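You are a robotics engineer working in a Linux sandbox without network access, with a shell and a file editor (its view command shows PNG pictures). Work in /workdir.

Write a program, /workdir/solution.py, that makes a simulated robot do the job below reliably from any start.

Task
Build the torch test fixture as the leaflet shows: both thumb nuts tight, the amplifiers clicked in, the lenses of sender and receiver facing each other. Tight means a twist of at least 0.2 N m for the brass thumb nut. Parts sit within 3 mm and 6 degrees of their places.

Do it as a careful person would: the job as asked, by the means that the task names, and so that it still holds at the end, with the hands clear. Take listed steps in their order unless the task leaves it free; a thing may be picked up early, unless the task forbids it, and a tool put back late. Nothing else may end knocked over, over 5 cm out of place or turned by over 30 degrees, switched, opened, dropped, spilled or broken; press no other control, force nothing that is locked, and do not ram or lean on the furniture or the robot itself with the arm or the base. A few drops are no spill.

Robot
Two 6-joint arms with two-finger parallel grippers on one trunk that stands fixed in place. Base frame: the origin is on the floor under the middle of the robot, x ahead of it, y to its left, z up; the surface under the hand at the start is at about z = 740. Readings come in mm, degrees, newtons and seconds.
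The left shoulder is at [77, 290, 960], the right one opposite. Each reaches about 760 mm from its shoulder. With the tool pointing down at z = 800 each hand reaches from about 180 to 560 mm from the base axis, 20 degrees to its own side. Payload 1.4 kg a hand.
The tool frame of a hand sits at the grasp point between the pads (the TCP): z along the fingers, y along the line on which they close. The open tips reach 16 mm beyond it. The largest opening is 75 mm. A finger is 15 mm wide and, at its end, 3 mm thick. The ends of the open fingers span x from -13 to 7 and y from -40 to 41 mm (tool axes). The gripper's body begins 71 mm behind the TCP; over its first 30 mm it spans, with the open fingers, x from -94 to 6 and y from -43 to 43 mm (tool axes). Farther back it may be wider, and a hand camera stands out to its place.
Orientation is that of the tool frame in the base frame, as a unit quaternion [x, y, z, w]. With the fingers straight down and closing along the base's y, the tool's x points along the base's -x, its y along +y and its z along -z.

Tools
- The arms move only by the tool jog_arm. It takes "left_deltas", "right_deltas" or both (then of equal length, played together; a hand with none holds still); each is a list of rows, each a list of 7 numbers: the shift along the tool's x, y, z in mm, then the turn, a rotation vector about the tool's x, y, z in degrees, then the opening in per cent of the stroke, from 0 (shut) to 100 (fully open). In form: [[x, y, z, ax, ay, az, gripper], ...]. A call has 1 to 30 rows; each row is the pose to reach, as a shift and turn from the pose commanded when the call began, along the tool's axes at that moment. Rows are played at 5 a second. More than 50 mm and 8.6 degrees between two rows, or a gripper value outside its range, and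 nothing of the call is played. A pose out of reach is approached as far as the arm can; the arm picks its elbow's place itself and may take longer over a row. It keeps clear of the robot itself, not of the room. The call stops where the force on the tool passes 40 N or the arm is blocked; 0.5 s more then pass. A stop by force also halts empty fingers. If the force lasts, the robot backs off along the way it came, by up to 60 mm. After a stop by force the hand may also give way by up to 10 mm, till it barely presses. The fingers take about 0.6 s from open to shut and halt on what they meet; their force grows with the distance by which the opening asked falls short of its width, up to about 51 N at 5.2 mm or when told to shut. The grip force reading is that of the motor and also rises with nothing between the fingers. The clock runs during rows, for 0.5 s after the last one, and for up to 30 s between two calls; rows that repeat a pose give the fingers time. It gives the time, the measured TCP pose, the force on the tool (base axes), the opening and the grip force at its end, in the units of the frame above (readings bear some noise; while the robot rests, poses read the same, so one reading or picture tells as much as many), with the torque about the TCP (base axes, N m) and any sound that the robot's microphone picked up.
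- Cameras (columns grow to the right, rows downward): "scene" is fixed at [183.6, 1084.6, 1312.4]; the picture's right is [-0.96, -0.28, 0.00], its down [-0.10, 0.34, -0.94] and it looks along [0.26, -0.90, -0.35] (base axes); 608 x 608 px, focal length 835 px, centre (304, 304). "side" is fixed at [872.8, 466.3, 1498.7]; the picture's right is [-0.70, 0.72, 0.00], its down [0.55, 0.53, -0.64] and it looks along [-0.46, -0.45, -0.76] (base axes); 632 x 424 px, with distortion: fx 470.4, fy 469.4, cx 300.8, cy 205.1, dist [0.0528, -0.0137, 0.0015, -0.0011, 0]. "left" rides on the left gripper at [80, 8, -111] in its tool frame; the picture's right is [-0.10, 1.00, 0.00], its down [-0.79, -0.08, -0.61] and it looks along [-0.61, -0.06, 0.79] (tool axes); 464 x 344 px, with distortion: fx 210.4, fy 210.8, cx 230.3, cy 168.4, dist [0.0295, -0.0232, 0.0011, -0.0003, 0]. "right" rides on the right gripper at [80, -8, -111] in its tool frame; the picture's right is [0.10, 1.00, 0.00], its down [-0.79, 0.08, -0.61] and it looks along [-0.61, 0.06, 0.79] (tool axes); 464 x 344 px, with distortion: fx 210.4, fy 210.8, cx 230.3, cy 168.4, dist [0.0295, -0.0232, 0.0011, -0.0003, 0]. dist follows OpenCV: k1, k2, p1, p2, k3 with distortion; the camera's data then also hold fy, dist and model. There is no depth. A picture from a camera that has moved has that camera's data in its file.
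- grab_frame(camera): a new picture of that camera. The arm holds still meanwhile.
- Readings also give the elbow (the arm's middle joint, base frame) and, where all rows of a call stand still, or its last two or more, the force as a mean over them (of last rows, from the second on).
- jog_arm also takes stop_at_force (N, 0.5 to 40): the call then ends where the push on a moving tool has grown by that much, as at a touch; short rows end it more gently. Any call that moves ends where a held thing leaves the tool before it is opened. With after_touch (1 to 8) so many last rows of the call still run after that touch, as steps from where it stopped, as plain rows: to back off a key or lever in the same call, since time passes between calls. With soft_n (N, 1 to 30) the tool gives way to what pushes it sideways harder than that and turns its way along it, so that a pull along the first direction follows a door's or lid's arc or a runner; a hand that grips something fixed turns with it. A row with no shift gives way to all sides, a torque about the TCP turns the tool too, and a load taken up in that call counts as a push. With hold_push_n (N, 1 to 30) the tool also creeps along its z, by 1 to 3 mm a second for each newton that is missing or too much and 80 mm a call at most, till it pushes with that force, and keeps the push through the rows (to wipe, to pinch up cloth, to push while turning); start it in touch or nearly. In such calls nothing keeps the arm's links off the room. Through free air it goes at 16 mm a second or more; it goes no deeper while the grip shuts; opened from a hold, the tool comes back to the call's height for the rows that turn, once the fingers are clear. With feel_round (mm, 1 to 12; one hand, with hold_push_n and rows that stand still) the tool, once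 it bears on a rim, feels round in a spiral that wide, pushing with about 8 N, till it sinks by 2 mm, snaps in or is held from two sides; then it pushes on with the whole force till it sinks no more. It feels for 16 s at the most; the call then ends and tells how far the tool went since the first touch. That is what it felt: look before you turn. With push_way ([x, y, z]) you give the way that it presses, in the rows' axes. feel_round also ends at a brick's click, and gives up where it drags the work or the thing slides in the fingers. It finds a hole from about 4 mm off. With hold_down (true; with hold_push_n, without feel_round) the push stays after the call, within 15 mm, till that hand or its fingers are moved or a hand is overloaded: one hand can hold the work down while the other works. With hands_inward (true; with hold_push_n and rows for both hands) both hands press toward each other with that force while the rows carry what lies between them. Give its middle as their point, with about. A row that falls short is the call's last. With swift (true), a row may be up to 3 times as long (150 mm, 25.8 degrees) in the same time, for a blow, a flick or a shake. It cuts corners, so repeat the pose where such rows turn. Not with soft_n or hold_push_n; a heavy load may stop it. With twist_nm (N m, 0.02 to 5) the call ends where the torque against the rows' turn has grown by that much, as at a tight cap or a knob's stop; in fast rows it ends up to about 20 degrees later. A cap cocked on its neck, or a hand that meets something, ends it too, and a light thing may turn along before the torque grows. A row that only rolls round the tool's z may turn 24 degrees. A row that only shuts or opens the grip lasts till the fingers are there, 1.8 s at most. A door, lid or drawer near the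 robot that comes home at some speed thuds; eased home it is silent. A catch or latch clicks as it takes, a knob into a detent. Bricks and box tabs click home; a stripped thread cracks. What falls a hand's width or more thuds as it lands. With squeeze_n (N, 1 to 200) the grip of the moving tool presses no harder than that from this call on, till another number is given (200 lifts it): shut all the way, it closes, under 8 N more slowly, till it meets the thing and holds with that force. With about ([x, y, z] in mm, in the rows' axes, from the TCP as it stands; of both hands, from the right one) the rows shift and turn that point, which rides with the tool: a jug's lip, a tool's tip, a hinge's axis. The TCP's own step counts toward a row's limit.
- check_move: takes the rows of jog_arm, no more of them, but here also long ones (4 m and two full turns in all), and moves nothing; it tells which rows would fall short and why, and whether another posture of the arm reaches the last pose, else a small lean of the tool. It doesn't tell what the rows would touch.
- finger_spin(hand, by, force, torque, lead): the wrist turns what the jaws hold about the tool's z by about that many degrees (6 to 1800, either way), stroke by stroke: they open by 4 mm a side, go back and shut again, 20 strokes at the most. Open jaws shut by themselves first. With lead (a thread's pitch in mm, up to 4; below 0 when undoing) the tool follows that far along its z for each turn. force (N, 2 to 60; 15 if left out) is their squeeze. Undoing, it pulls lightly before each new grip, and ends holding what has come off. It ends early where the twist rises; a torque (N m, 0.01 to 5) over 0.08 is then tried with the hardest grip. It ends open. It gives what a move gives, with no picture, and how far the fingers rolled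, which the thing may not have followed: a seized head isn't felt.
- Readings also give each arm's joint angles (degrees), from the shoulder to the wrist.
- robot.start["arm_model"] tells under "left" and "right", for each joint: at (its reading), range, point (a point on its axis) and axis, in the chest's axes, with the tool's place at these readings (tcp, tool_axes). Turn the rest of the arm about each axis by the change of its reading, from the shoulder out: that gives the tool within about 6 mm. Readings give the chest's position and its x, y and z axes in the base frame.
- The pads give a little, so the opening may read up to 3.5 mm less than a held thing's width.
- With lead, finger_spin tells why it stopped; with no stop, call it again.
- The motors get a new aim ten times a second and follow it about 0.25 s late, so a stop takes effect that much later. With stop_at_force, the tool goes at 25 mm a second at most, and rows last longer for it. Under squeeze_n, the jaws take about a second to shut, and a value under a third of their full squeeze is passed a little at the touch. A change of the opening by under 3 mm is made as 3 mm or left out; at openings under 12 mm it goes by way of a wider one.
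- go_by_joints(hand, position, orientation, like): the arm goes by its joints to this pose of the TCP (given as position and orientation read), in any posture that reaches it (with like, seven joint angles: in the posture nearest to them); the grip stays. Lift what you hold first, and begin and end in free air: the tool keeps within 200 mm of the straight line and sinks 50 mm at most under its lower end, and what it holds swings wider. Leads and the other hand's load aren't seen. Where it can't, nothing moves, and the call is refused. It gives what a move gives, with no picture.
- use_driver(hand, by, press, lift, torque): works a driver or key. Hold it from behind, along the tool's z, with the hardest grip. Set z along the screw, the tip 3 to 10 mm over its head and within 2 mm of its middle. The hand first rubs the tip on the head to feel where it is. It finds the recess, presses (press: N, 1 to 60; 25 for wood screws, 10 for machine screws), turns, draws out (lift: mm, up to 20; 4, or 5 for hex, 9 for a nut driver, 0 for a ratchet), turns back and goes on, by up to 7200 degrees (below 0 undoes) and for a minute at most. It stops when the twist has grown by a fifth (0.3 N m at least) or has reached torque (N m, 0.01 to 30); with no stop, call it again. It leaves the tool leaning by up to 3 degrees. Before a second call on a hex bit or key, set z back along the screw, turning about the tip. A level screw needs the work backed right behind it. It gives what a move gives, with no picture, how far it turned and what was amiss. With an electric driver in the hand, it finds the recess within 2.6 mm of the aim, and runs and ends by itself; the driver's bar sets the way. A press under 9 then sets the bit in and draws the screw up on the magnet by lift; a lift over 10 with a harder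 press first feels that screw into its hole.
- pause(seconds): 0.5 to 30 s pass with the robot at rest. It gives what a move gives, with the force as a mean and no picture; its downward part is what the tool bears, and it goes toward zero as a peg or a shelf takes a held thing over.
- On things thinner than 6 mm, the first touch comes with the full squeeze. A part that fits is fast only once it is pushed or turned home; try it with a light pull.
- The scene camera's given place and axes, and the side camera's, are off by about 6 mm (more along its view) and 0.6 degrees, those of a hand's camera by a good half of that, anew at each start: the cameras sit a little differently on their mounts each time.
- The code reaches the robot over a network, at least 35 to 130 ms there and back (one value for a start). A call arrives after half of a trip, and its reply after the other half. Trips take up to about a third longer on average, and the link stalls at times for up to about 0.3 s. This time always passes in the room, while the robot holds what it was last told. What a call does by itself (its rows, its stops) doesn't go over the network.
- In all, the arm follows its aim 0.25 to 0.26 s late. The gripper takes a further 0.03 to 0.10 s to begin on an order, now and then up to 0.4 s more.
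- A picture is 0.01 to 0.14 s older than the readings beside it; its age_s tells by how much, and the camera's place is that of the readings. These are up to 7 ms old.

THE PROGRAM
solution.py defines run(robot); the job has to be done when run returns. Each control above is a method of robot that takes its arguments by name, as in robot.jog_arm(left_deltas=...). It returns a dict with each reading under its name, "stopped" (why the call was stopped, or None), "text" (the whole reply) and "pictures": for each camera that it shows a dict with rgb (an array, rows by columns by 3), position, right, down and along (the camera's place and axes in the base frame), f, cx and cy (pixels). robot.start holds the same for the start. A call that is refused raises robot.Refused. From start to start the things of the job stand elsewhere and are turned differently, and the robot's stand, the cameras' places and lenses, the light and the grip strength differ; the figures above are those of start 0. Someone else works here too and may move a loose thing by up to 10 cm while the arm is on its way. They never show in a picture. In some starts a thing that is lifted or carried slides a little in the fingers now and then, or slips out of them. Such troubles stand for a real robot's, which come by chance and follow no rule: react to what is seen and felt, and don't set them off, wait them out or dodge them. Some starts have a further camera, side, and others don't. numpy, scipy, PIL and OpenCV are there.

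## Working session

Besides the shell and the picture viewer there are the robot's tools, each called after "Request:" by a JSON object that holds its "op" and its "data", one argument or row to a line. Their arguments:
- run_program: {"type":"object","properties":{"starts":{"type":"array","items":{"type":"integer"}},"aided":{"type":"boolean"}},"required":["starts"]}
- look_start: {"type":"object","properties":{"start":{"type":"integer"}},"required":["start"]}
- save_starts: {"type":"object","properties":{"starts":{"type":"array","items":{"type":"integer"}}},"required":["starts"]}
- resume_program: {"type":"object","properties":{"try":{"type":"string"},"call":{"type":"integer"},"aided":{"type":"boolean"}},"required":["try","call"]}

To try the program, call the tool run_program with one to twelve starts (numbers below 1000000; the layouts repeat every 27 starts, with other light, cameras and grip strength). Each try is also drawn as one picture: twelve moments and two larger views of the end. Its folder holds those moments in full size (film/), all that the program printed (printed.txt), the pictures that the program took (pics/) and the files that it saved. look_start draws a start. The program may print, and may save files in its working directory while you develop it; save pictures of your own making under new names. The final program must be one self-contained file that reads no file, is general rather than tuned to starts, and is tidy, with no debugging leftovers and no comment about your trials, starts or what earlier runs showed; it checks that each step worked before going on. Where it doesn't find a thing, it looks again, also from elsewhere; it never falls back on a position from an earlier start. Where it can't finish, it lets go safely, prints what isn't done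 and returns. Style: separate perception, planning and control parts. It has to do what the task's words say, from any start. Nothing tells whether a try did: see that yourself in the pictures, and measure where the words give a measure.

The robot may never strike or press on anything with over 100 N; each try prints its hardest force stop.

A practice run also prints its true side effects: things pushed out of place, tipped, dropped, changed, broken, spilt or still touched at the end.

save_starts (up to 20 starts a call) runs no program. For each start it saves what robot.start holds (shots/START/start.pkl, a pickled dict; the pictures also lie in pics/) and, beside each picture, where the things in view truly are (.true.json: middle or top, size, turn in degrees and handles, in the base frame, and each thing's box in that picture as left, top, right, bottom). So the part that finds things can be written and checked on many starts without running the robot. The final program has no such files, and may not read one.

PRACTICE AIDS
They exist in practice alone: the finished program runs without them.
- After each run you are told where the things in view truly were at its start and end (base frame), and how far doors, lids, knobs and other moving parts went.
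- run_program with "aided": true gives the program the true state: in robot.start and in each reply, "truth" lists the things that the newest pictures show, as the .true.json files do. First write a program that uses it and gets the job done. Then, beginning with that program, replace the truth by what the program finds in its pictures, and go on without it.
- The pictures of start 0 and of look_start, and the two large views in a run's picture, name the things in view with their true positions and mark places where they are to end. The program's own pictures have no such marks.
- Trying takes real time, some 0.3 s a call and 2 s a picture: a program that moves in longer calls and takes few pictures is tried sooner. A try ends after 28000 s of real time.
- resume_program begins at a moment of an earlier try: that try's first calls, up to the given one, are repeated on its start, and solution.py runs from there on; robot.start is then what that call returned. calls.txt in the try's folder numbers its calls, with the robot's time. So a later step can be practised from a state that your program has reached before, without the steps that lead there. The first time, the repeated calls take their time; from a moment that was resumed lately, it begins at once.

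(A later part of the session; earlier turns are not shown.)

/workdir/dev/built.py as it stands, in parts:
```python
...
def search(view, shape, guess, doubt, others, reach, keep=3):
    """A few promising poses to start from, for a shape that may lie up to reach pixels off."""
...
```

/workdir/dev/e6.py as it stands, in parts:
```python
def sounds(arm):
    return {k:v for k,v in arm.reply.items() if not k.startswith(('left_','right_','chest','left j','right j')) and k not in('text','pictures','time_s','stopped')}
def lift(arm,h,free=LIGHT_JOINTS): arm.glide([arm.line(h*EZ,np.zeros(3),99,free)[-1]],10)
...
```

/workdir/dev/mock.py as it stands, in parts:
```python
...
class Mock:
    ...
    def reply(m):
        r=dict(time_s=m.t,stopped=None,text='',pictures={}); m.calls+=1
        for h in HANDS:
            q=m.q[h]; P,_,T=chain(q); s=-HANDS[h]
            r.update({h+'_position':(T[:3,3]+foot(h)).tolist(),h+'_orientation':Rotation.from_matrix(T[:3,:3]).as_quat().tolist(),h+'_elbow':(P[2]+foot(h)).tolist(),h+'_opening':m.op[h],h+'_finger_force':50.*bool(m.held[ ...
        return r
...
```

Request:
{"op": "run_program", "data": {
  "starts": [3,11],
  "aided": true
}}

```text
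start 3: the program ran to its end; ended at 1090 s after 417 calls; force stops 2, the hardest at 63 N; side effects: fx board is still touched; picture: runs/016_start3/film.png
truly, at the start (base frame, mm): buffer middle [603.0, -27.0, 750.0], turned 107.0 degrees; buffer middle [394.0, 215.0, 758.0], turned 89.0 degrees; buffer middle [433.0, 143.0, 758.0], turned -59.0 degrees; buffer middle [298.0, 167.0, 750.0], turned -47.0 degrees; nest plate middle [360.0, -40.0, 764.0], turned -90.0 degrees; barrel holder middle [575.0, 224.0, 784.0], turned 92.0 degrees; head nest middle [312.0, 102.0, 762.0], turned 28.0 degrees; setting gauge middle [325.0, -179.0, 794.0], turned -21.0 degrees; acrylic post middle [576.0, -328.0, 781.0], turned 140.0 degrees; beam sender middle [387.0, -326.0, 761.0], turned -3.0 degrees; acrylic post middle [427.0, -282.0, 781.0], turned 28.0 degrees; beam receiver middle [533.0, -262.0, 761.0], turned 0.0 degrees; brass thumb nut middle [404.0, 98.0, 757.0], turned -169.0 degrees; brass thumb nut middle [502.0, 242.0, 757.0], turned -121.0 degrees; fibre amplifier middle [304.0, -272.0, 754.0], turned -163.0 degrees; fibre amplifier middle [487.0, -306.0, 755.0], turned 156.0 degrees
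truly, at the end (base frame, mm): buffer middle [561.0, -83.0, 772.0], turned 142.0 degrees; buffer middle [517.0, 65.0, 772.0], turned 59.0 degrees; buffer middle [551.0, 67.0, 772.0], turned -142.0 degrees; buffer middle [527.0, -85.0, 772.0], turned -36.0 degrees; nest plate middle [539.0, -8.0, 786.0], turned -86.0 degrees; barrel holder middle [575.0, 224.0, 784.0], turned 92.0 degrees; head nest middle [312.0, 102.0, 762.0], turned 28.0 degrees; setting gauge middle [325.0, -179.0, 794.0], turned -21.0 degrees; acrylic post middle [576.0, -328.0, 781.0], turned 140.0 degrees; beam sender middle [387.0, -326.0, 761.0], turned -3.0 degrees; acrylic post middle [427.0, -282.0, 781.0], turned 28.0 degrees; beam receiver middle [533.0, -262.0, 761.0], turned 0.0 degrees; brass thumb nut middle [543.0, 165.0, 761.0], turned 12.0 degrees; brass thumb nut middle [432.0, -42.0, 757.0], turned -50.0 degrees; fibre amplifier middle [300.0, -272.0, 753.0], turned -167.0 degrees; fibre amplifier middle [487.0, -306.0, 755.0], turned 156.0 degrees

start 11: the program ran to its end; ended at 2080 s after 807 calls; force stops 0; side effects: none; picture: runs/016_start11/film.png
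truly, at the start (base frame, mm): buffer middle [356.0, 292.0, 758.0], turned 25.0 degrees; buffer middle [370.0, 143.0, 758.0], turned 14.0 degrees; buffer middle [530.0, 234.0, 758.0], turned -143.0 degrees; buffer middle [418.0, 336.0, 758.0], turned -122.0 degrees; nest plate middle [310.0, 60.0, 764.0], turned -90.0 degrees; barrel holder middle [503.0, 327.0, 784.0], turned 96.0 degrees; head nest middle [249.0, -77.0, 758.0], turned -169.0 degrees; setting gauge middle [436.0, -135.0, 794.0], turned 129.0 degrees; acrylic post middle [247.0, -157.0, 773.0], turned -4.0 degrees; beam sender middle [562.0, -136.0, 753.0], turned -103.0 degrees; acrylic post middle [386.0, -168.0, 781.0], turned -124.0 degrees; beam receiver middle [243.0, -8.0, 757.0], turned 147.0 degrees; brass thumb nut middle [246.0, 272.0, 749.0], turned -58.0 degrees; brass thumb nut middle [466.0, 267.0, 757.0], turned 116.0 degrees; fibre amplifier middle [524.0, -218.0, 755.0], turned 62.0 degrees; fibre amplifier middle [320.0, -247.0, 752.0], turned 131.0 degrees
truly, at the end (base frame, mm): buffer middle [458.0, 26.0, 772.0], turned -63.0 degrees; buffer middle [458.0, 176.0, 772.0], turned 3.0 degrees; buffer middle [493.0, 176.0, 772.0], turned -150.0 degrees; buffer middle [492.0, 26.0, 772.0], turned -148.0 degrees; nest plate middle [475.0, 101.0, 786.0], turned -91.0 degrees; barrel holder middle [468.0, 130.0, 819.0], turned 65.0 degrees; head nest middle [474.0, 74.0, 792.0], turned 78.0 degrees; setting gauge middle [390.0, -97.0, 764.0], turned 51.0 degrees; acrylic post middle [233.0, -191.0, 749.0], turned -11.0 degrees; beam sender middle [562.0, -136.0, 753.0], turned -103.0 degrees; acrylic post middle [381.0, -163.0, 757.0], turned -123.0 degrees; beam receiver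 middle [375.0, -35.0, 760.0], turned 37.0 degrees; brass thumb nut middle [492.0, 26.0, 799.0], turned -21.0 degrees; brass thumb nut middle [459.0, 176.0, 799.0], turned 132.0 degrees; fibre amplifier middle [524.0, -218.0, 755.0], turned 62.0 degrees; fibre amplifier middle [434.0, 74.0, 773.0], turned 88.0 degrees
```

```bash
cd /workdir; cat > dev/lg.sh <<'EOF'
#!/bin/bash
sed 's/np.True_/1/g; s/np.False_/0/g; s/np.float64//g; s/array//g; s/  */ /g; s/\[ /[/g; s/ \]/]/g; s/ {}//; s/999999*[0-9]//g; s/000000*[0-9]//g' "$@"
EOF
chmod +x dev/lg.sh; dev/lg.sh runs/016_start3/log.txt | grep -v "at grasp\|hover fit\|in hand" | cut -c1-210 | head -150
```

```text
fixture [500.13 -49.41] [360.0, -40.0, 764.0]
survey [('l', 1), ('l', 1), ('l', 1), ('l', 1), ('l', 1), ('l', 1), ('r', 1), ('r', 1), ('r', 1), ('r', 1), ('r', 1), ('r', 1)] t 76.0
left mount [-1.21 -1.37 4.64] kin [-0.97 -0.99 0.71] off [-0.24 0.71 -0.31 1.48 -0.58 3.68]
right mount [-2.5 -4.11 -0.23] kin [-0.66 -3.81 -0.04] off [0.56 -0.13 0.33 1.4 2.21 0.3]
tilted fibre amplifier 95 0.57
tilted fibre amplifier 90 0.58
plan buffer [-212. 207. 750.] 1.94 right 1 tilt 9.5
 closed 14.1 16 56.9 [0.02 0.13 0.02 0.01 -0.01 0.]
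 place tilt 12.10888768906226
 try 0 pred [0.24 0.41] down [0.7 -0.1 0.97] worked [0.54 -0.78 -7.29] rot [-0.88 -1.64 -0.3] {'truth': [{'name': 'buffer', 'centre': [603.0, -27.0, 750.0], 'size': [16.0, 16.0, 20.0], 'yaw': 107.0, 'tilt': 0, 
 lower [0.35 -1.81 -32.41] left -1.41 {'truth': [{'name': 'buffer', 'centre': [603.0, -27.0, 750.0], 'size': [16.0, 16.0, 20.0], 'yaw': 107.0, 'tilt': 0, 'foot_top_z': [740.0, 760.0]}, {'name': 'buffer', 'centr
 lower [-0.07 -1.68 -32.79] left -1.79 {'truth': [{'name': 'buffer', 'centre': [603.0, -27.0, 750.0], 'size': [16.0, 16.0, 20.0], 'yaw': 107.0, 'tilt': 0, 'foot_top_z': [740.0, 760.0]}, {'name': 'buffer', 'cent
 released [-0.92 -0.29 2.27 -0.31 0.58 0.] 0.49 truth (([-1., -35., 772.]), -40.0, 0)
== done buffer t 123.6
plan buffer [-77. 183. 758.] 1.91 left 1 tilt 4.
 closed 13.9 16 57.7 [-0.07 -0. -0.01 0. 0.01 -0.]
 place tilt 6.218555630464233
 try 0 pred [-0.82 0.18] down [0.45 0.25 -1.7] worked [-0.17 0.61 -14.42] rot [1.21 -1.17 -0.14] {'truth': [{'name': 'buffer', 'centre': [603.0, -27.0, 750.0], 'size': [16.0, 16.0, 20.0], 'yaw': 107.0, 'tilt': 
 lower [0.65 -0.06 -33.55] left -2.55 {'truth': [{'name': 'buffer', 'centre': [603.0, -27.0, 750.0], 'size': [16.0, 16.0, 20.0], 'yaw': 107.0, 'tilt': 0, 'foot_top_z': [740.0, 760.0]}, {'name': 'buffer', 'centr
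 lower [0.36 -0.15 -34.24] left -3.24 {'truth': [{'name': 'buffer', 'centre': [603.0, -27.0, 750.0], 'size': [16.0, 16.0, 20.0], 'yaw': 107.0, 'tilt': 0, 'foot_top_z': [740.0, 760.0]}, {'name': 'buffer', 'centr
 lower [0.43 -0.13 -34.57] left -3.57 {'truth': [{'name': 'buffer', 'centre': [603.0, -27.0, 750.0], 'size': [16.0, 16.0, 20.0], 'yaw': 107.0, 'tilt': 0, 'foot_top_z': [740.0, 760.0]}, {'name': 'buffer', 'centr
 released [1.03 0.85 1.91 1.29 -0.6 -0.] 0.55 truth (([33., 115., 772.]), -145.0, 0)
== done buffer t 175.8
plan buffer [-116. 255. 758.] 1.79 left 1 tilt 4.
 closed 13.9 16 57.0 [0.01 -0.26 0.07 -0.01 -0.01 -0.06]
 place tilt 4.261065176998195
 try 0 pred [-1.61 1.22] down [-2.41 1.31 0.72] worked [-2.75 1.85 -1.14] rot [-0.57 0.01 -0.18] {'truth': [{'name': 'buffer', 'centre': [603.0, -27.0, 750.0], 'size': [16.0, 16.0, 20.0], 'yaw': 107.0, 'tilt': 
 try 1 pred [-2.08 2.06] down [-0.67 1.44 0.74] worked [0.56 0.61 0.73] rot [-0.68 0.01 -0.11] {'truth': [{'name': 'buffer', 'centre': [603.0, -27.0, 750.0], 'size': [16.0, 16.0, 20.0], 'yaw': 107.0, 'tilt': 0,
 try 2 pred [-1.64 0.12] down [0.36 -1.23 3.43] worked [-2.26 0.07 -1.12] rot [-0.79 -0.58 -0.2] {'truth': [{'name': 'buffer', 'centre': [603.0, -27.0, 750.0], 'size': [16.0, 16.0, 20.0], 'yaw': 107.0, 'tilt': 
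 try 3 pred [2.7 0.81] down [0.94 0.8 -15.43] worked [5.07 -1.98 -42.95] rot [-1.58 -0.58 0.14] {'truth': [{'name': 'buffer', 'centre': [603.0, -27.0, 750.0], 'size': [16.0, 16.0, 20.0], 'yaw': 107.0, 'tilt': 0
 lower [3.9 -2.2 -44.82] left -1.82 {'truth': [{'name': 'buffer', 'centre': [603.0, -27.0, 750.0], 'size': [16.0, 16.0, 20.0], 'yaw': 107.0, 'tilt': 0, 'foot_top_z': [740.0, 760.0]}, {'name': 'buffer', 'centre'
 lower [6.18 -3.22 -44.46] left -1.46 {'truth': [{'name': 'buffer', 'centre': [603.0, -27.0, 750.0], 'size': [16.0, 16.0, 20.0], 'yaw': 107.0, 'tilt': 0, 'foot_top_z': [740.0, 760.0]}, {'name': 'buffer', 'centr
 released [0.83 0.07 1.37 -0.21 0.92 0.] 0.48 truth (([-1., 115., 772.]), 55.0, 0)
== done buffer t 257.1
plan buffer [93. 13. 750.] 2.3 right 1 tilt 30.
 closed 14.1 16 57.1 [-0.26 0.53 0.16 0.01 -0.02 0.05]
 place tilt 31.78603696447715
 try 0 pred [-0.9 0.48] down [-1.62 0.71 -1.19] worked [-1.22 1.08 -7.47] rot [0.37 -0.25 -0.44] {'truth': [{'name': 'buffer', 'centre': [542.0, -75.0, 809.0], 'size': [16.0, 16.0, 20.0], 'yaw': 137.0, 'tilt': 
 lower [-1.01 0.72 -45.21] left -2.21 {'truth': [{'name': 'buffer', 'centre': [543.0, -75.0, 772.0], 'size': [16.0, 16.0, 20.0], 'yaw': 138.0, 'tilt': 1, 'foot_top_z': [762.0, 782.0]}, {'name': 'buffer', 'centr
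 lower [-0.82 0.33 -45.61] left -2.61 {'truth': [{'name': 'buffer', 'centre': [543.0, -75.0, 772.0], 'size': [16.0, 16.0, 20.0], 'yaw': 138.0, 'tilt': 1, 'foot_top_z': [762.0, 782.0]}, {'name': 'buffer', 'centr
 released [-0.03 0.01 0.19 0.12 -0.09 -0.] 0.4 truth (([33., -35., 772.]), 138.0, 0)
== done buffer t 304.3
plan nest plate [-150. 0. 764.] 1.93 left 1 tilt 25.
 closed 55.6 56 57.3 [-0.22 -0.31 0.08 -0.01 -0.01 -0.04]
 place tilt 24.10052330645777
 try 0 pred [-1.57 5.6] down [-1.51 6.24 0.39] worked [-1.54 6.86 -1.01] rot [0.67 -1.91 -0.72] {'truth': [{'name': 'buffer', 'centre': [543.0, -75.0, 772.0], 'size': [16.0, 16.0, 20.0], 'yaw': 138.0, 'tilt': 0
 try 1 pred [0.11 1.89] down [-0.38 2.86 1.11] worked [0.02 4.71 -1.19] rot [0.85 -1.65 -0.16] {'truth': [{'name': 'buffer', 'centre': [543.0, -75.0, 772.0], 'size': [16.0, 16.0, 20.0], 'yaw': 138.0, 'tilt': 0,
 try 2 pred [-2.07 1.47] down [-2.14 2.12 0.87] worked [-1.79 3.45 -1.1] rot [1.23 -2.45 -0.54] {'truth': [{'name': 'buffer', 'centre': [543.0, -75.0, 772.0], 'size': [16.0, 16.0, 20.0], 'yaw': 138.0, 'tilt': 0
 try 3 pred [0.75 3.91] down [0.7 4.5 1.84] worked [1.56 3.31 -0.98] rot [0.87 -2.3 -0.31] {'truth': [{'name': 'buffer', 'centre': [543.0, -75.0, 772.0], 'size': [16.0, 16.0, 20.0], 'yaw': 138.0, 'tilt': 0, 'fo
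 try 4 pred [-2.24 0.86] down [-1.86 0.24 1.38] worked [1.7 1.09 -3.51] rot [1.2 -3.49 -0.5] {'truth': [{'name': 'buffer', 'centre': [543.0, -75.0, 772.0], 'size': [16.0, 16.0, 20.0], 'yaw': 138.0, 'tilt': 0, '
 lower [2.51 0.84 -9.92] left 13.08 {'truth': [{'name': 'buffer', 'centre': [543.0, -75.0, 772.0], 'size': [16.0, 16.0, 20.0], 'yaw': 138.0, 'tilt': 0, 'foot_top_z': [762.0, 782.0]}, {'name': 'buffer', 'centre'
 lower [3.21 -0.46 -24.57] left -1.57 {'truth': [{'name': 'buffer', 'centre': [543.0, -75.0, 772.0], 'size': [16.0, 16.0, 20.0], 'yaw': 138.0, 'tilt': 2, 'foot_top_z': [762.0, 782.0]}, {'name': 'buffer', 'centr
 lower [4.46 -0.65 -24.63] left -1.63 {'truth': [{'name': 'buffer', 'centre': [543.0, -75.0, 772.0], 'size': [16.0, 16.0, 20.0], 'yaw': 138.0, 'tilt': 2, 'foot_top_z': [762.0, 782.0]}, {'name': 'buffer', 'centr
 released [1.35 0.15 -0.82 -0.01 0.74 -0.07] 0.75 truth (([15., 41., 786.]), -90.0, 0)
== done nest plate t 407.9
plan brass thumb nut [-106. 138. 757.] 1.82 left 1 tilt 9.5
 closed 24.1 26 57.2 [0.17 0.27 0.01 0.06 -0.04 0.02]
 place tilt 7.803966651266434
 try 0 pred [-2.19 1.33] down [-2.48 1.85 -0.17] worked [-4.19 2.82 -1.96] rot [-0.76 -1.58 -0.45] {'truth': [{'name': 'buffer', 'centre': [543.0, -75.0, 772.0], 'size': [16.0, 16.0, 20.0], 'yaw': 138.0, 'tilt'
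 lower [-4.41 1.75 -1.85] left 13.15 {'truth': [{'name': 'buffer', 'centre': [543.0, -75.0, 772.0], 'size': [16.0, 16.0, 20.0], 'yaw': 138.0, 'tilt': 0, 'foot_top_z': [762.0, 782.0]}, {'name': 'buffer', 'centre
 nut at [-7.34 2.45 10.66] 0.01 (([33., 205., 761.]), 12.0, 90)
 range 195 tilt 9.5
 stroke 0 e0 [2.77 -0.79 3.23] turned [1.03 -1.65 159.63] e1 [-2.11 -2.11 5.62 -0.15 0.01 5.66] op 5.4 mom [-0.06, 0.0, 0.12] (([33., 205., 761.]), 12.0, 90) {'truth': [{'name': 'buffer', 'centre': [543.0, -75.
 stroke 1 e0 [5.3 2.4 1.69] turned [1.61 -0.32 158.62] e1 [-1.07 -1.92 1.32 0.06 -0.01 5.48] op 5.4 mom [0.01, 0.12, 0.12] (([33., 205., 761.]), 12.0, 90) {'truth': [{'name': 'buffer', 'centre': [543.0, -75.0, 
 stroke 2 e0 [4.28 1.9 1.47] turned [1.31 -0.03 158.9] e1 [-0.78 -1.76 1.15 0.19 -0.09 5.34] op 5.4 mom [-0.01, 0.1, 0.12] (([33., 205., 761.]), 12.0, 90) {'truth': [{'name': 'buffer', 'centre': [543.0, -75.0, 
 stroke 3 e0 [6. 2.06 1.76] turned [1.63 -0.4 158.7] e1 [-0.95 -1.73 1.4 0.07 -0.11 5.49] op 5.4 mom [0.0, 0.09, 0.13] (([33., 205., 761.]), 12.0, 90) {'truth': [{'name': 'buffer', 'centre': [543.0, -75.0, 772.
 stroke 4 e0 [3.87 1.82 0.76] turned [0.72 0.04 158.51] e1 [-0.65 -1.96 1.37 0.1 -0.09 5.57] op 5.4 mom [-0.02, 0.13, 0.12] (([33., 205., 761.]), 12.0, 90) {'truth': [{'name': 'buffer', 'centre': [543.0, -75.0,
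 stroke 5 e0 [4.46 0.81 1.64] turned [1.16 -0.37 158.41] e1 [-1.4 -2.16 0.89 0.07 0.05 5.63] op 5.4 mom [-0.04, 0.07, 0.12] (([33., 205., 761.]), 12.0, 90) {'truth': [{'name': 'buffer', 'centre': [543.0, -75.0,
 nut at [0.01 -0.01 0.21] 0.0 (([33., 205., 761.]), 12.0, 90)
 range 195 tilt 9.5
 stroke 6 e0 [-1.86 1.34 -1.9] turned [-0.57 0.05 159.18] e1 [-1.17 -1.74 3.61 -0.16 -0.21 5.51] op 5.4 mom [-0.09, -0.03, 0.11] (([33., 205., 761.]), 12.0, 90) {'truth': [{'name': 'buffer', 'centre': [543.0, -
 stroke 7 e0 [1.15 -0.74 1.97] turned [1.54 -0.81 158.29] e1 [-0.98 -2.22 7.59 -0.16 -0.41 5.53] op 5.3 mom [-0.08, -0.05, 0.11] (([33., 205., 761.]), 12.0, 90) {'truth': [{'name': 'buffer', 'centre': [543.0, -
 stroke 8 e0 [1.67 -0.65 1.43] turned [1.39 -0.9 158.96] e1 [-0.98 -2.17 6.77 -0.12 -0.38 5.52] op 5.4 mom [-0.08, -0.04, 0.12] (([33., 205., 761.]), 12.0, 90) {'truth': [{'name': 'buffer', 'centre': [543.0, -7
 stroke 9 e0 [2.86 -0.68 3.37] turned [1.65 -1.11 158.83] e1 [-0.55 -2.06 5.05 -0.18 -0.4 5.6] op 5.4 mom [-0.1, -0.03, 0.13] (([33., 205., 761.]), 12.0, 90) {'truth': [{'name': 'buffer', 'centre': [543.0, -75.
 stroke 10 e0 [4.31 -1.49 3.97] turned [1.7 -1.52 158.58] e1 [-1.01 -1.71 3.89 -0.09 -0.18 5.29] op 5.3 mom [-0.04, 0.01, 0.16] (([33., 205., 761.]), 12.0, 90) {'truth': [{'name': 'buffer', 'centre': [543.0, -7
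 stroke 11 e0 [2.04 -1.54 0.13] turned [1.27 -1.2 158.36] e1 [-0.94 -1.9 4.03 -0.22 -0.28 5.63] op 5.4 mom [-0.09, -0.01, 0.12] (([33., 205., 761.]), 12.0, 90) {'truth': [{'name': 'buffer', 'centre': [543.0, -7
 nut at [0. -0.02 0.27] 0.0 (([33., 205., 761.]), 12.0, 90)
 range 195 tilt 9.5
 stroke 12 e0 [0.84 -0.03 1.33] turned [0.69 -0.09 159.2] e1 [-1.41 -1.59 2.74 -0.12 -0.4 5.66] op 5.4 mom [-0.14, -0.08, 0.09] (([33., 205., 761.]), 12.0, 90) {'truth': [{'name': 'buffer', 'centre': [543.0, -7
 stroke 13 e0 [0.92 -0.64 1.09] turned [1.37 -0.87 158.69] e1 [-1.06 -2.17 6.09 -0.14 -0.39 5.32] op 5.4 mom [-0.09, -0.07, 0.1] (([33., 205., 761.]), 12.0, 90) {'truth': [{'name': 'buffer', 'centre': [543.0, -
 stroke 14 e0 [2.48 -0.8 3.16] turned [1.41 -0.97 158.26] e1 [-0.94 -2.25 7.78 -0.09 -0.3 5.7] op 5.4 mom [-0.06, -0.01, 0.07] (([33., 205., 761.]), 12.0, 90) {'truth': [{'name': 'buffer', 'centre': [543.0, -75
 stroke 15 e0 [0.52 0.3 1.09] turned [1.2 -1.08 158.48] e1 [-0.67 -2.11 7.5 -0.35 -0.32 5.65] op 5.4 mom [-0.16, -0.18, 0.11] (([33., 205., 761.]), 12.0, 90) {'truth': [{'name': 'buffer', 'centre': [543.0, -75.
 stroke 16 e0 [1.95 -0.18 1.73] turned [1.28 -0.84 158.63] e1 [-0.77 -1.7 6.31 -0.23 -0.29 5.33] op 5.4 mom [-0.07, -0.03, 0.12] (([33., 205., 761.]), 12.0, 90) {'truth': [{'name': 'buffer', 'centre': [543.0, -
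 stroke 17 e0 [1.6 -0.34 0.46] turned [1.27 -0.83 158.62] e1 [-1.21 -2.15 5.37 -0.12 -0.35 5.51] op 5.4 mom [-0.1, -0.03, 0.1] (([33., 205., 761.]), 12.0, 90) {'truth': [{'name': 'buffer', 'centre': [543.0, -75
 nut at [0. -0.01 0.1] 0.0 (([33., 205., 761.]), 12.0, 90)
 range 195 tilt 9.5
 stroke 18 e0 [-1.79 1.31 -1.73] turned [-0.43 0.24 159.44] e1 [-1.11 -1.79 2.91 -0.21 -0.42 5.35] op 5.3 mom [-0.1, -0.04, 0.14] (([33., 205., 761.]), 12.0, 90) {'truth': [{'name': 'buffer', 'centre': [543.0, 
 stroke 19 e0 [2.09 -1.28 2.25] turned [0.6 -0.51 158.34] e1 [-1.32 -2.13 3.63 -0.12 -0.28 5.42] op 5.4 mom [-0.12, -0.04, 0.17] (([33., 205., 761.]), 12.0, 90) {'truth': [{'name': 'buffer', 'centre': [543.0, -
 stroke 20 e0 [3.03 -1.95 3.57] turned [1.73 -1.43 158.36] e1 [-0.94 -2.34 4.92 -0.11 -0.31 5.65] op 5.4 mom [-0.1, 0.04, 0.16] (([33., 205., 761.]), 12.0, 90) {'truth': [{'name': 'buffer', 'centre': [543.0, -7
 stroke 21 e0 [4.49 -1.58 4.69] turned [2. -1.57 158.85] e1 [-0.74 -2.28 5.35 -0.13 -0.37 5.52] op 5.4 mom [-0.09, -0.03, 0.1] (([33., 205., 761.]), 12.0, 90) {'truth': [{'name': 'buffer', 'centre': [543.0, -75
 stroke 22 e0 [2.57 -0.75 2.22] turned [1.46 -1.34 158.79] e1 [-0.84 -2.52 5.48 -0.27 -0.41 5.58] op 5.3 mom [-0.11, -0.03, 0.13] (([33., 205., 761.]), 12.0, 90) {'truth': [{'name': 'buffer', 'centre': [543.0, 
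 stroke 23 e0 [4.55 -2.49 4.94] turned [2.28 -1.85 158.35] e1 [-0.67 -2.69 5.43 -0.25 -0.46 5.73] op 5.3 mom [-0.13, -0.11, 0.12] (([33., 205., 761.]), 12.0, 90) {'truth': [{'name': 'buffer', 'centre': [543.0, 
 nut at [0.01 -0.01 0.2] 0.0 (([33., 205., 761.]), 12.0, 90)
 range 195 tilt 9.5
 stroke 24 e0 [1.46 -0.34 1.04] turned [0.36 -0.69 159.24] e1 [-1.31 -1.88 2.57 -0.24 -0.3 5.4] op 5.3 mom [-0.08, -0.04, 0.16] (([33., 205., 761.]), 12.0, 90) {'truth': [{'name': 'buffer', 'centre': [543.0, -7
 stroke 25 e0 [4.05 -1.95 6.19] turned [1.64 -1.54 158.28] e1 [-1.09 -2.32 6.41 -0.22 -0.31 5.59] op 5.3 mom [-0.15, -0.08, 0.14] (([33., 205., 761.]), 12.0, 90) {'truth': [{'name': 'buffer', 'centre': [543.0, 
== done thumb nut t 1068.5
plan brass thumb nut [-8. 282. 757.] 2.46 left 1 tilt 30.
 closed 24.3 26 57.3 [0.02 0.1 0.07 0.06 -0.01 0.03]
 place tilt 28.62709807171089
STOPPED stopped in row 9 (left hand): the force on the tool passed its limit at 63 N (the readings are from after the stop); the commanded pose is now the measured one
^^^^
 File "solution.py", line 1467, in run1
 log('STOPPED',e); arm=[a for a in W.arms if a.aim is None][0]; arm.aim=arm.q.copy(); arm.set_grip(70); arm.held=None; lift(arm,40); break
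 ~~~~~~~~~~~~^^^^
 File "solution.py", line 1246, in set_grip
 self.play([self.q, self.q], opening, **options)
 ~~~~~~~~~^^^^^^^^^^^^^^^^^^^^^^^^^^^^^^^^^^^^^^
 File "solution.py", line 1209, in play
 raise Stopped(reply["stopped"])
<run_path>.Stopped: stopped in row 1 (left hand): the force on the tool passed its limit at 55 N (the readings are from after the stop); the commanded pose is now the measured one
```

```bash
cd /workdir; sed -i "s/'time_s','stopped')}/'time_s','stopped','truth')}/" dev/e6.py; dev/lg.sh runs/016_start11/log.txt | python3 -c "
import sys,re
on=False
for l in sys.stdin:
    l=re.sub(r\"'truth': \[.*\}\]\",'',l).replace('{}','').rstrip()
    if l.startswith('plan nest plate'): on=True
    if on and not re.search('at grasp|place tilt',l): print(l[:200])
" | awk '/stroke/{n++; if(n>5 && n%4 && $0!~/stopped|sound|heard/) next} {print}' | head -150
```

```text
plan nest plate [-150. 0. 764.] 1.61 left 1 tilt 0.0
 hover fit [-0.07 0.05 0.21 -0.02 0.03 0.02] 0.79 True
 closed 55.7 56 52.0 [-0.44 -0.09 -0.06 0.1 0.03 -0.11]
 in hand [0.65 -0.05 -0.29 -0.09 -0.05 0.25] 0.66 True sd [0.07 0.13 0.16]
 in hand [-0.02 0.06 6.72 0. -1. 0.37] 0.65 True sd [0.07 0.16 0.16]
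 try 0 pred [0.73 4.74] down [1.42 4.64 2.79] worked [0.92 5.18 -0.59] rot [1.46 -0.42 0.3]
 try 1 pred [1.24 4.48] down [1.19 5.37 0.25] worked [1.04 5.13 -0.63] rot [1.54 -0.57 0.13]
 try 2 pred [0.34 0.79] down [0.4 0.56 -1.39] worked [0. 1.96 -14.97] rot [2.47 -1.54 0.14]
 lower [0.93 2.04 -23.62] left -0.62
 lower [1.28 2.21 -23.85] left -0.85
 released [1.37 0.85 0.46 0.07 0.38 -0.18] 0.81 truth (([16., 40., 786.]), -90.0, 0)
== done nest plate t 330.2
plan brass thumb nut [6. 207. 757.] 1.88 left 1 tilt 0.0
 hover fit [0.45 -0.34 0.06 0. -0. 0.] 0.54 True
 closed 24.4 26 51.4 [0.1 0.24 -0.2 0.09 -0.01 -0.]
 in hand [0.84 -0.05 -0. 0. -1.36 0.] 0.35 True sd [1.35 1.91 2.71]
 in hand [1.27 0.09 1.56 0.02 -1.72 0.] 0.49 True sd [0.75 0.38 1.32]
 try 0 pred [0.14 0.26] down [0.45 0.54 -0.02] worked [0.38 1.01 -7.8] rot [-0.52 -0.63 -0.26]
 lower [1.07 1.37 -8.51] left 6.49
 nut at [1.39 0.31 6.48] 0.59 (([-1., 115., 805.]), 166.0, 0)
 range 195 tilt 0.0
 stroke 0 e0 [1. -0.02 2.32] turned [0.53 -0.17 160.12] e1 [-2.49 -1.13 2.96 -0.32 -0.25 5.32] op 25.1 mom [-0.15, -0.13, 0.1] (([-1., 115., 804.]), -33.0, 0)
 stroke 1 e0 [-0.87 0.48 3.68] turned [0.63 -0.31 158.86] e1 [-2.58 -1.15 3.67 -0.41 -0.34 5.07] op 24.8 mom [-0.18, -0.08, 0.1] (([-1., 115., 804.]), 128.0, 0)
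 stroke 2 e0 [-0.32 0. 4.63] turned [0.98 -0.49 158.66] e1 [-2.54 -0.84 4.75 -0.52 -0.48 5.05] op 25.3 mom [-0.21, -0.06, 0.11] (([-1., 115., 803.]), -73.0, 0)
 stroke 3 e0 [-0.68 -0.36 3.72] turned [0.79 -0.55 158.68] e1 [-2.2 -0.33 3.84 -0.37 -0.4 5.2] op 25.3 mom [-0.18, -0.12, 0.11] (([-1., 115., 803.]), 86.0, 0)
 stroke 4 e0 [0.08 0.29 4.54] turned [0.67 -0.49 158.38] e1 [-2.38 -0.93 4.6 -0.4 -0.33 5.28] op 24.8 mom [-0.21, -0.06, 0.1] (([-1., 115., 802.]), -112.0, 0)
 nut at [1.21 0.56 3.62] 0.53 (([-1., 115., 802.]), 47.0, 0)
 range 195 tilt 0.0
 stroke 7 e0 [-1.7 0.28 3.49] turned [0.74 -0.51 158.53] e1 [-2.03 -0.26 3.9 -0.15 -0.29 5.36] op 24.8 mom [-0.24, 0.0, 0.13] (([-1., 115., 800.]), 9.0, 0)
 stroke 11 e0 [-1.85 -0.43 4.06] turned [0.81 -0.5 159.58] e1 [-1.06 0.6 4.84 -0.12 -0.43 4.57] op 25.3 mom [-0.07, -0.01, 0.27] (([-1., 115., 799.]), 143.0, 0)
 nut at [1.25 0.55 0.85] 0.56 (([-1., 115., 799.]), 143.0, 0)
 range 195 tilt 0.0
 stroke 15 e0 [-1.19 0.22 4.17] turned [0.6 0.11 160.08] e1 [-1.19 0.77 4.52 -0.01 -0.46 3.95] op 24.8 mom [-0.15, -0.09, 0.32] (([-1., 115., 799.]), 137.0, 0)
 nut at [1.08 0.56 0.94] 0.51 (([-1., 115., 799.]), 134.0, 0)
 range 195 tilt 0.0
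 stroke 19 e0 [-0.86 1.08 4.86] turned [0.66 0.04 159.89] e1 [-1.24 0.37 4.94 0.13 -0.28 3.84] op 24.6 mom [-0.03, -0.05, 0.34] (([-1., 115., 799.]), 133.0, 0)
 stroke 23 e0 [-1.43 -0.24 3.47] turned [0.52 -0.65 159.35] e1 [-1.81 -0.24 4.71 -0.25 -0.22 4.27] op 24.6 mom [0.02, -0.02, 0.28] (([-1., 116., 799.]), 130.0, 0)
 nut at [1.02 0.68 0.91] 0.51 (([-1., 116., 799.]), 130.0, 0)
 range 195 tilt 0.0
 stroke 25 e0 [-0.36 0.59 3.43] turned [2.32 -4.51 -85.45] e1 [-17.98 5.24 2.96 4.99 1.86 -110.92] op 0.0 mom [0.01, -0.02, 0.01] (([-1., 116., 799.]), 129.0, 0) stopped in row 17 (left hand): the hel
== done thumb nut t 995.8
plan brass thumb nut [-214. 212. 749.] 2.05 left 1 tilt 9.5
 hover fit [-0.3 -0.34 0.02 -0.02 0.01 -0.] 0.48 True
 closed 24.8 26 51.5 [-0.47 -0.05 0.22 -0. 0.11 -0.01]
 in hand [0.17 -0.17 0.01 -0.01 0.05 -0.] 0.13 True sd [1.83 0.9 3.48]
 in hand [1.29 0.16 -0.39 0. 1.54 0.] 0.35 True sd [0.54 0.64 1.78]
 try 0 pred [-1.04 1.48] down [-0.96 2.02 -0.47] worked [-0.38 1.68 -10.21] rot [0.5 -0.49 -0.4]
 lower [-0.17 1.59 -10.46] left 4.54
 nut at [1.68 0.41 5.52] 0.46 (([33., -34., 805.]), 16.0, 0)
 range 195 tilt 9.5
 stroke 1 e0 [4.04 -2.38 7.23] turned [0.58 -0.93 157.98] e1 [-1.79 -1.67 7.33 -0.45 -0.17 5.43] op 25.3 mom [-0.11, 0.06, 0.13] (([33., -34., 804.]), -27.0, 0)
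 stroke 5 e0 [4.42 -2.44 6.92] turned [0.55 -0.87 157.99] e1 [-2.05 -2.5 6.88 -0.27 -0.26 5.64] op 25.3 mom [-0.07, 0.04, 0.15] (([33., -34., 802.]), -112.0, 0)
 nut at [0.92 -0.5 3.37] 0.49 (([33., -34., 802.]), -111.0, 0)
 range 195 tilt 9.5
 stroke 9 e0 [4.03 -2.92 5.03] turned [0.41 0.01 158.24] e1 [-1.49 -1.82 5.32 0.2 -0.08 5.35] op 25.3 mom [-0.02, 0.16, 0.13] (([33., -34., 799.]), 164.0, 0)
 nut at [1.06 -0.48 0.71] 0.44 (([33., -34., 799.]), -8.0, 0)
 range 195 tilt 9.5
 stroke 13 e0 [2.41 -1.68 6.57] turned [0.54 -0.03 157.8] e1 [-0.09 -1.06 6.2 0.11 -0.41 5.68] op 25.1 mom [-0.08, 0.0, 0.11] (([33., -34., 799.]), -11.0, 0)
 stroke 17 e0 [3.44 -2.51 6.43] turned [0.88 -0.29 158.38] e1 [-0.45 -1.75 4.51 -0.04 -0.31 5.12] op 25.1 mom [-0.1, -0.02, 0.2] (([33., -34., 799.]), -17.0, 0)
 nut at [1.07 -0.22 0.45] 0.43 (([33., -34., 799.]), -17.0, 0)
 range 195 tilt 9.5
 stroke 21 e0 [3.78 -2.84 6.61] turned [1.14 -0.56 158.89] e1 [-0.39 -1.34 6.4 -0.01 -0.49 4.9] op 25.3 mom [-0.07, -0.02, 0.25] (([32., -34., 799.]), -19.0, 0)
 nut at [1.1 -0.64 1.01] 0.45 (([32., -34., 799.]), -20.0, 0)
 range 195 tilt 9.5
 stroke 25 e0 [2.88 -2.34 7.] turned [0.89 -0.31 158.52] e1 [-0.31 -1.37 6.48 0.12 -0.53 4.97] op 25.3 mom [-0.11, -0.02, 0.25] (([32., -34., 799.]), -21.0, 0)
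== done thumb nut t 1666.7
plan fibre amplifier [-139.78 -307.23 752.51] 5.41 right 2 tilt 11.016362944725955
 hover fit [-0.02 -3.16 -0.1 0.03 -0.01 1.8] 0.58 True
 closed 39.1 40 51.9 [-0.15 -0.04 -0.08 0.03 0. -0.02]
 in hand [0.25 0.03 0.67 -0.28 0.29 0.52] 0.4 True sd [0.53 1.09 1.13]
 staged [1.87 -1.98 -2.64 0.09 0.97 -0.03]
 released [-1.98 0.64 0.27 1.72 1.06 -0.05] 0.74 truth (([-132., -118., 755.]), -171.0, 90)
plan fibre amplifier [-131.98 -119.36 755.27] 3.38 right 1 tilt 33.133808358560756
 hover fit [0.21 0.08 -0.03 -0.02 -0. -0.58] 0.79 True
 closed 39.1 40 52.0 [0.19 0.14 0.21 -0.02 -0.18 0.01]
 in hand [-1.16 -0.08 0.28 -0.02 -1.36 0.01] 0.64 True sd [0.46 1.04 2.3]
 in hand [0.73 -0.02 -1.6 0.02 3.97 -0.05] 0.56 True sd [1.17 0.36 0.69]
 try 0 pred [0.09 0.59] down [0.65 0.28 0.05] worked [-0.26 -0.48 -4.68] rot [0.11 0.17 -0.24]
 lower [-1.06 -0.34 -5.27] left 0.73
 lower [-1.18 0. -5.91] left 0.09
 lower [-1.31 0.01 -6.32] left -0.32
 push 6 [-1.41 0.52 -6.5]  [-0.7, -1.5, 9.4]
 push 10 [-2.6 0.32 -8.25]  [-2.8, -4.7, 14.1]
 push 15 [-3.36 -1.1 -10.8] {'heard': 'snap', } [-0.9, -3.1, 18.1]
 push 20 [-5.42 -2.13 -13.72]  [-2.3, -6.6, 25.3]
STOPPED stopped in row 8 (right hand): the arm was blocked; the commanded pose is now the measured one
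plan fibre amplifier [-43.09 16.23 774.87] 2.02 left 1 tilt 0.652814728475591
 hover fit [1.47 -0.76 -0.03 0. -0.01 -0.65] 0.79 True
 closed 39.1 40 51.9 [-0.52 -2.34 -0.01 -0.55 0.11 -0.05]
STOPPED stopped in row 6 (left hand): the held thing left the tool; the commanded pose is now the measured one
plan head nest [-211.09 -137.5 759.98] 2.6 left 1 tilt 3.2985900852451464
 hover fit [-2.32 0.42 -0.03 0.01 -0.01 0.] 0.69 True
 closed 48.8 50 52.3 [-0.49 0.17 0.22 0.06 0.07 -0.02]
 in hand [1. 0.1 0.41 0.04 -1.69 0.02] 0.65 True sd [1.34 1.15 0.75]
 in hand [1.48 0.17 0.66 0.07 8.34 0.03] 0.67 True sd [0.33 0.32 0.4]
 try 0 pred [-0.69 -0.82] down [-0.47 -0.55 -0.1] worked [-1.03 -0.96 -2.52] rot [-0.08 0.52 -0.26] {'stops so far': 1, }
 lower [-0.64 -1. -3.65] left 7.35 {'stops so far': 1, }
 lower [-0.8 -1.14 -3.97] left 7.03 {'stops so far': 1, }
 released [-1.26 0.27 0.54 2.06 -0.09 -0.] 0.81 truth (([15., 14., 792.]), 78.0, 0)
== done head nest t 1809.8
plan barrel holder [43. 267. 784.] 1.52 left 1 tilt 0.0
 hover fit [0.47 -0.1 0.05 -0.06 -0.05 0.] 0.63 True
 closed 40.9 42 51.8 [0.19 0.27 -0.13 -0.01 -0.05 0.07]
 in hand [-0.26 -0.18 -0.47 -0.21 1.21 0.] 0.68 True sd [0.84 0.18 0.86]
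 in hand [0.96 -0.09 -1.27 -0.56 -1.3 -0.] 0.58 True sd [0.22 0.43 0.45]
 try 0 pred [-0.02 -0.79] down [-2.02 -1.22 -3.93] worked [-2.74 -0.97 -11.62] rot [-0.29 0.74 -0.27] {'stops so far': 1, }
 lower [-2.6 -1.13 -12.59] left -0.59 {'stops so far': 1, }
 lower [-2.52 -1.17 -12.95] left -0.95 {'stops so far': 1, }
 released [-0.91 -0.29 -0.13 -0.94 -0.31 -0.] 0.62 truth (([15., 70., 814.]), 31.0, 0)
== done barrel holder t 1853.0
plan setting gauge [-24. -195. 794.] 2.0 left 1 tilt 25.
 hover fit [-0.09 -1.58 0.02 0.02 -0.06 0.] 0.09 True
 closed 40.9 22.4 51.4 [-0.7 0.28 -0.39 0.13 0.12 -0.02]
 in hand [0.27 0.12 0.41 0.03 -0.37 -0.01] 0.04 True sd [1.73 2.85 2.02]
 in hand [-0.46 0.03 -0.44 0.06 0.1 -0.03] 0.09 True sd [1.37 1.09 0.89]
 try 0 pred [-2.21 1.88] down [-3.36 2.93 -4.75] worked [-7.29 7.3 -14.7] rot [-1.65 -2.49 -0.65] {'stops so far': 1, }
 lower [-13.57 9.9 -69.92] left -9.92 {'stops so far': 1, }
 lower [-17.41 10.98 -73.31] left -13.31 {'stops so far': 1, }
 lower [-18.04 11.12 -73.75] left -13.75 {'stops so far': 1, }
 released [0.04 0.51 -0.8 0.03 -0.05 -0.] 0.04 truth (([-70., -157., 764.]), 51.0, 90)
== done setting gauge t 1897.9
plan acrylic post [-74. -228. 781.] 1.53 right 1 tilt 0.0
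 hover fit [1.78 -1.11 0.01 0.03 0.13 -0.25] 0.34 True
 closed 0.0 17.8 40.0 [-6.24 6.05 0.15 -0.26 0.81 1.37]
 in hand [0.13 -0.02 0.05 -0. 0.57 0.03] 0.1 True sd [3.67 4.4 9.27]
 in hand [0.65 -0.25 -0.68 0.05 1.18 -0.07] 0.1 True sd [1.34 2.96 1.68]
 try 0 pred [-16.4 5.52] down [-27.73 11.7 -4.34] worked [-46.64 24.46 -18.91] rot [6.57 -0.53 -4.11] {'stops so far': 1, }
 lower [-65.37 32.05 -31.52] left -17.52 {'stops so far': 1, }
 lower [-83.56 41.97 -48.23] left -34.23 {'stops so far': 1, }
 lower [-85.09 45.57 -53.] left -39.0 {'stops so far': 1, }
 lower [-84.42 46.02 -53.34] left -39.34 {'stops so far': 1, }
 released [0.02 -0.82 -0.02 1.81 0.05 0.12] 0.35 truth (([-79., -223., 757.]), -123.0, 90)
== done post t 1949.2
plan acrylic post [-213. -217. 773.] 1.59 right 1 tilt 9.5
 hover fit [0.53 -2.31 -0.01 0.02 0.03 0.19] 0.18 True
 closed 0.0 17.8 40.1 [-8.28 -0.3 0.3 -0.77 1.42 1.13]
 in hand [0.01 0.02 -0. -0.01 0.02 0.01] 0.0 True sd [3.32 9.88 10.]
 in hand [0.4 -0.23 -0.02 0.02 0.79 -0.09] 0.07 True sd [1.6 4.34 6.88]
 try 0 pred [-12.37 10.8] down [-26.85 16.93 -9.73] worked [-44.3 27.27 -28.54] rot [8.4 -1.11 -4.82] {'stops so far': 1, }
 lower [-45.74 27.62 -30.09] left -16.09 {'stops so far': 1, }
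 lower [-45.22 27.27 -30.03] left -16.03 {'stops so far': 1, }
 released [0. 0.47 0.33 -0.02 0.3 0.27] 0.1 truth (([-79., -223., 757.]), -123.0, 90)
== done post t 1991.5
NO PLAN sender
plan beam receiver [-215.63 -65.68 758.01] 3.67 right 2 tilt 1.8374989156952382
 hover fit [-1.25 -1.82 -0.01 -0. -0. 2.46] 0.63 True
 closed 30.6 24.6 52.6 [-11.41 3.85 0.62 -0. 0.92 1.49]
 in hand [0.03 -0.07 0.05 -0.01 -0.28 -0.03] 0.04 True sd [5.9 2.41 7.79]
 staged [10.88 -5.35 -3.69 2.28 -1.03 -3.26]
 released [-0.02 0.05 -0. -0. -0. -0.02] 0.0 truth (([-194., -263., 765.]), -140.0, 19)
```

```bash
cd /workdir
ls runs/016_start3 runs/016_start3/film | head -30; sed -n '400,417p' runs/016_start3/calls.txt | cut -c1-300; ls runs/016_start3/pics | tail -4
```

```text
runs/016_start3:
calls.txt
film
film.png
log.txt
pics
printed.txt
solution.py

runs/016_start3/film:
00_0s.png
01_95s.png
02_144s.png
03_257s.png
04_364s.png
05_553s.png
06_626s.png
07_746s.png
08_835s.png
09_957s.png
10_1016s.png
11_1090s.png
400 1043.4 s jog_arm
401 1049.5 s jog_arm
402 1054.1 s jog_arm
403 1054.3 s grab_frame
404 1055.3 s jog_arm
405 1060.4 s jog_arm
406 1065.4 s jog_arm
407 1066.5 s jog_arm
408 1068.5 s jog_arm
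409 1074.5 s jog_arm
410 1074.7 s grab_frame
411 1076.7 s jog_arm
412 1077.8 s jog_arm
413 1079.6 s jog_arm
414 1079.8 s grab_frame
415 1086.1 s jog_arm
416 1088.7 s jog_arm
417 1089.6 s jog_arm
442_left.json
442_left.png
446_left.json
446_left.png
```

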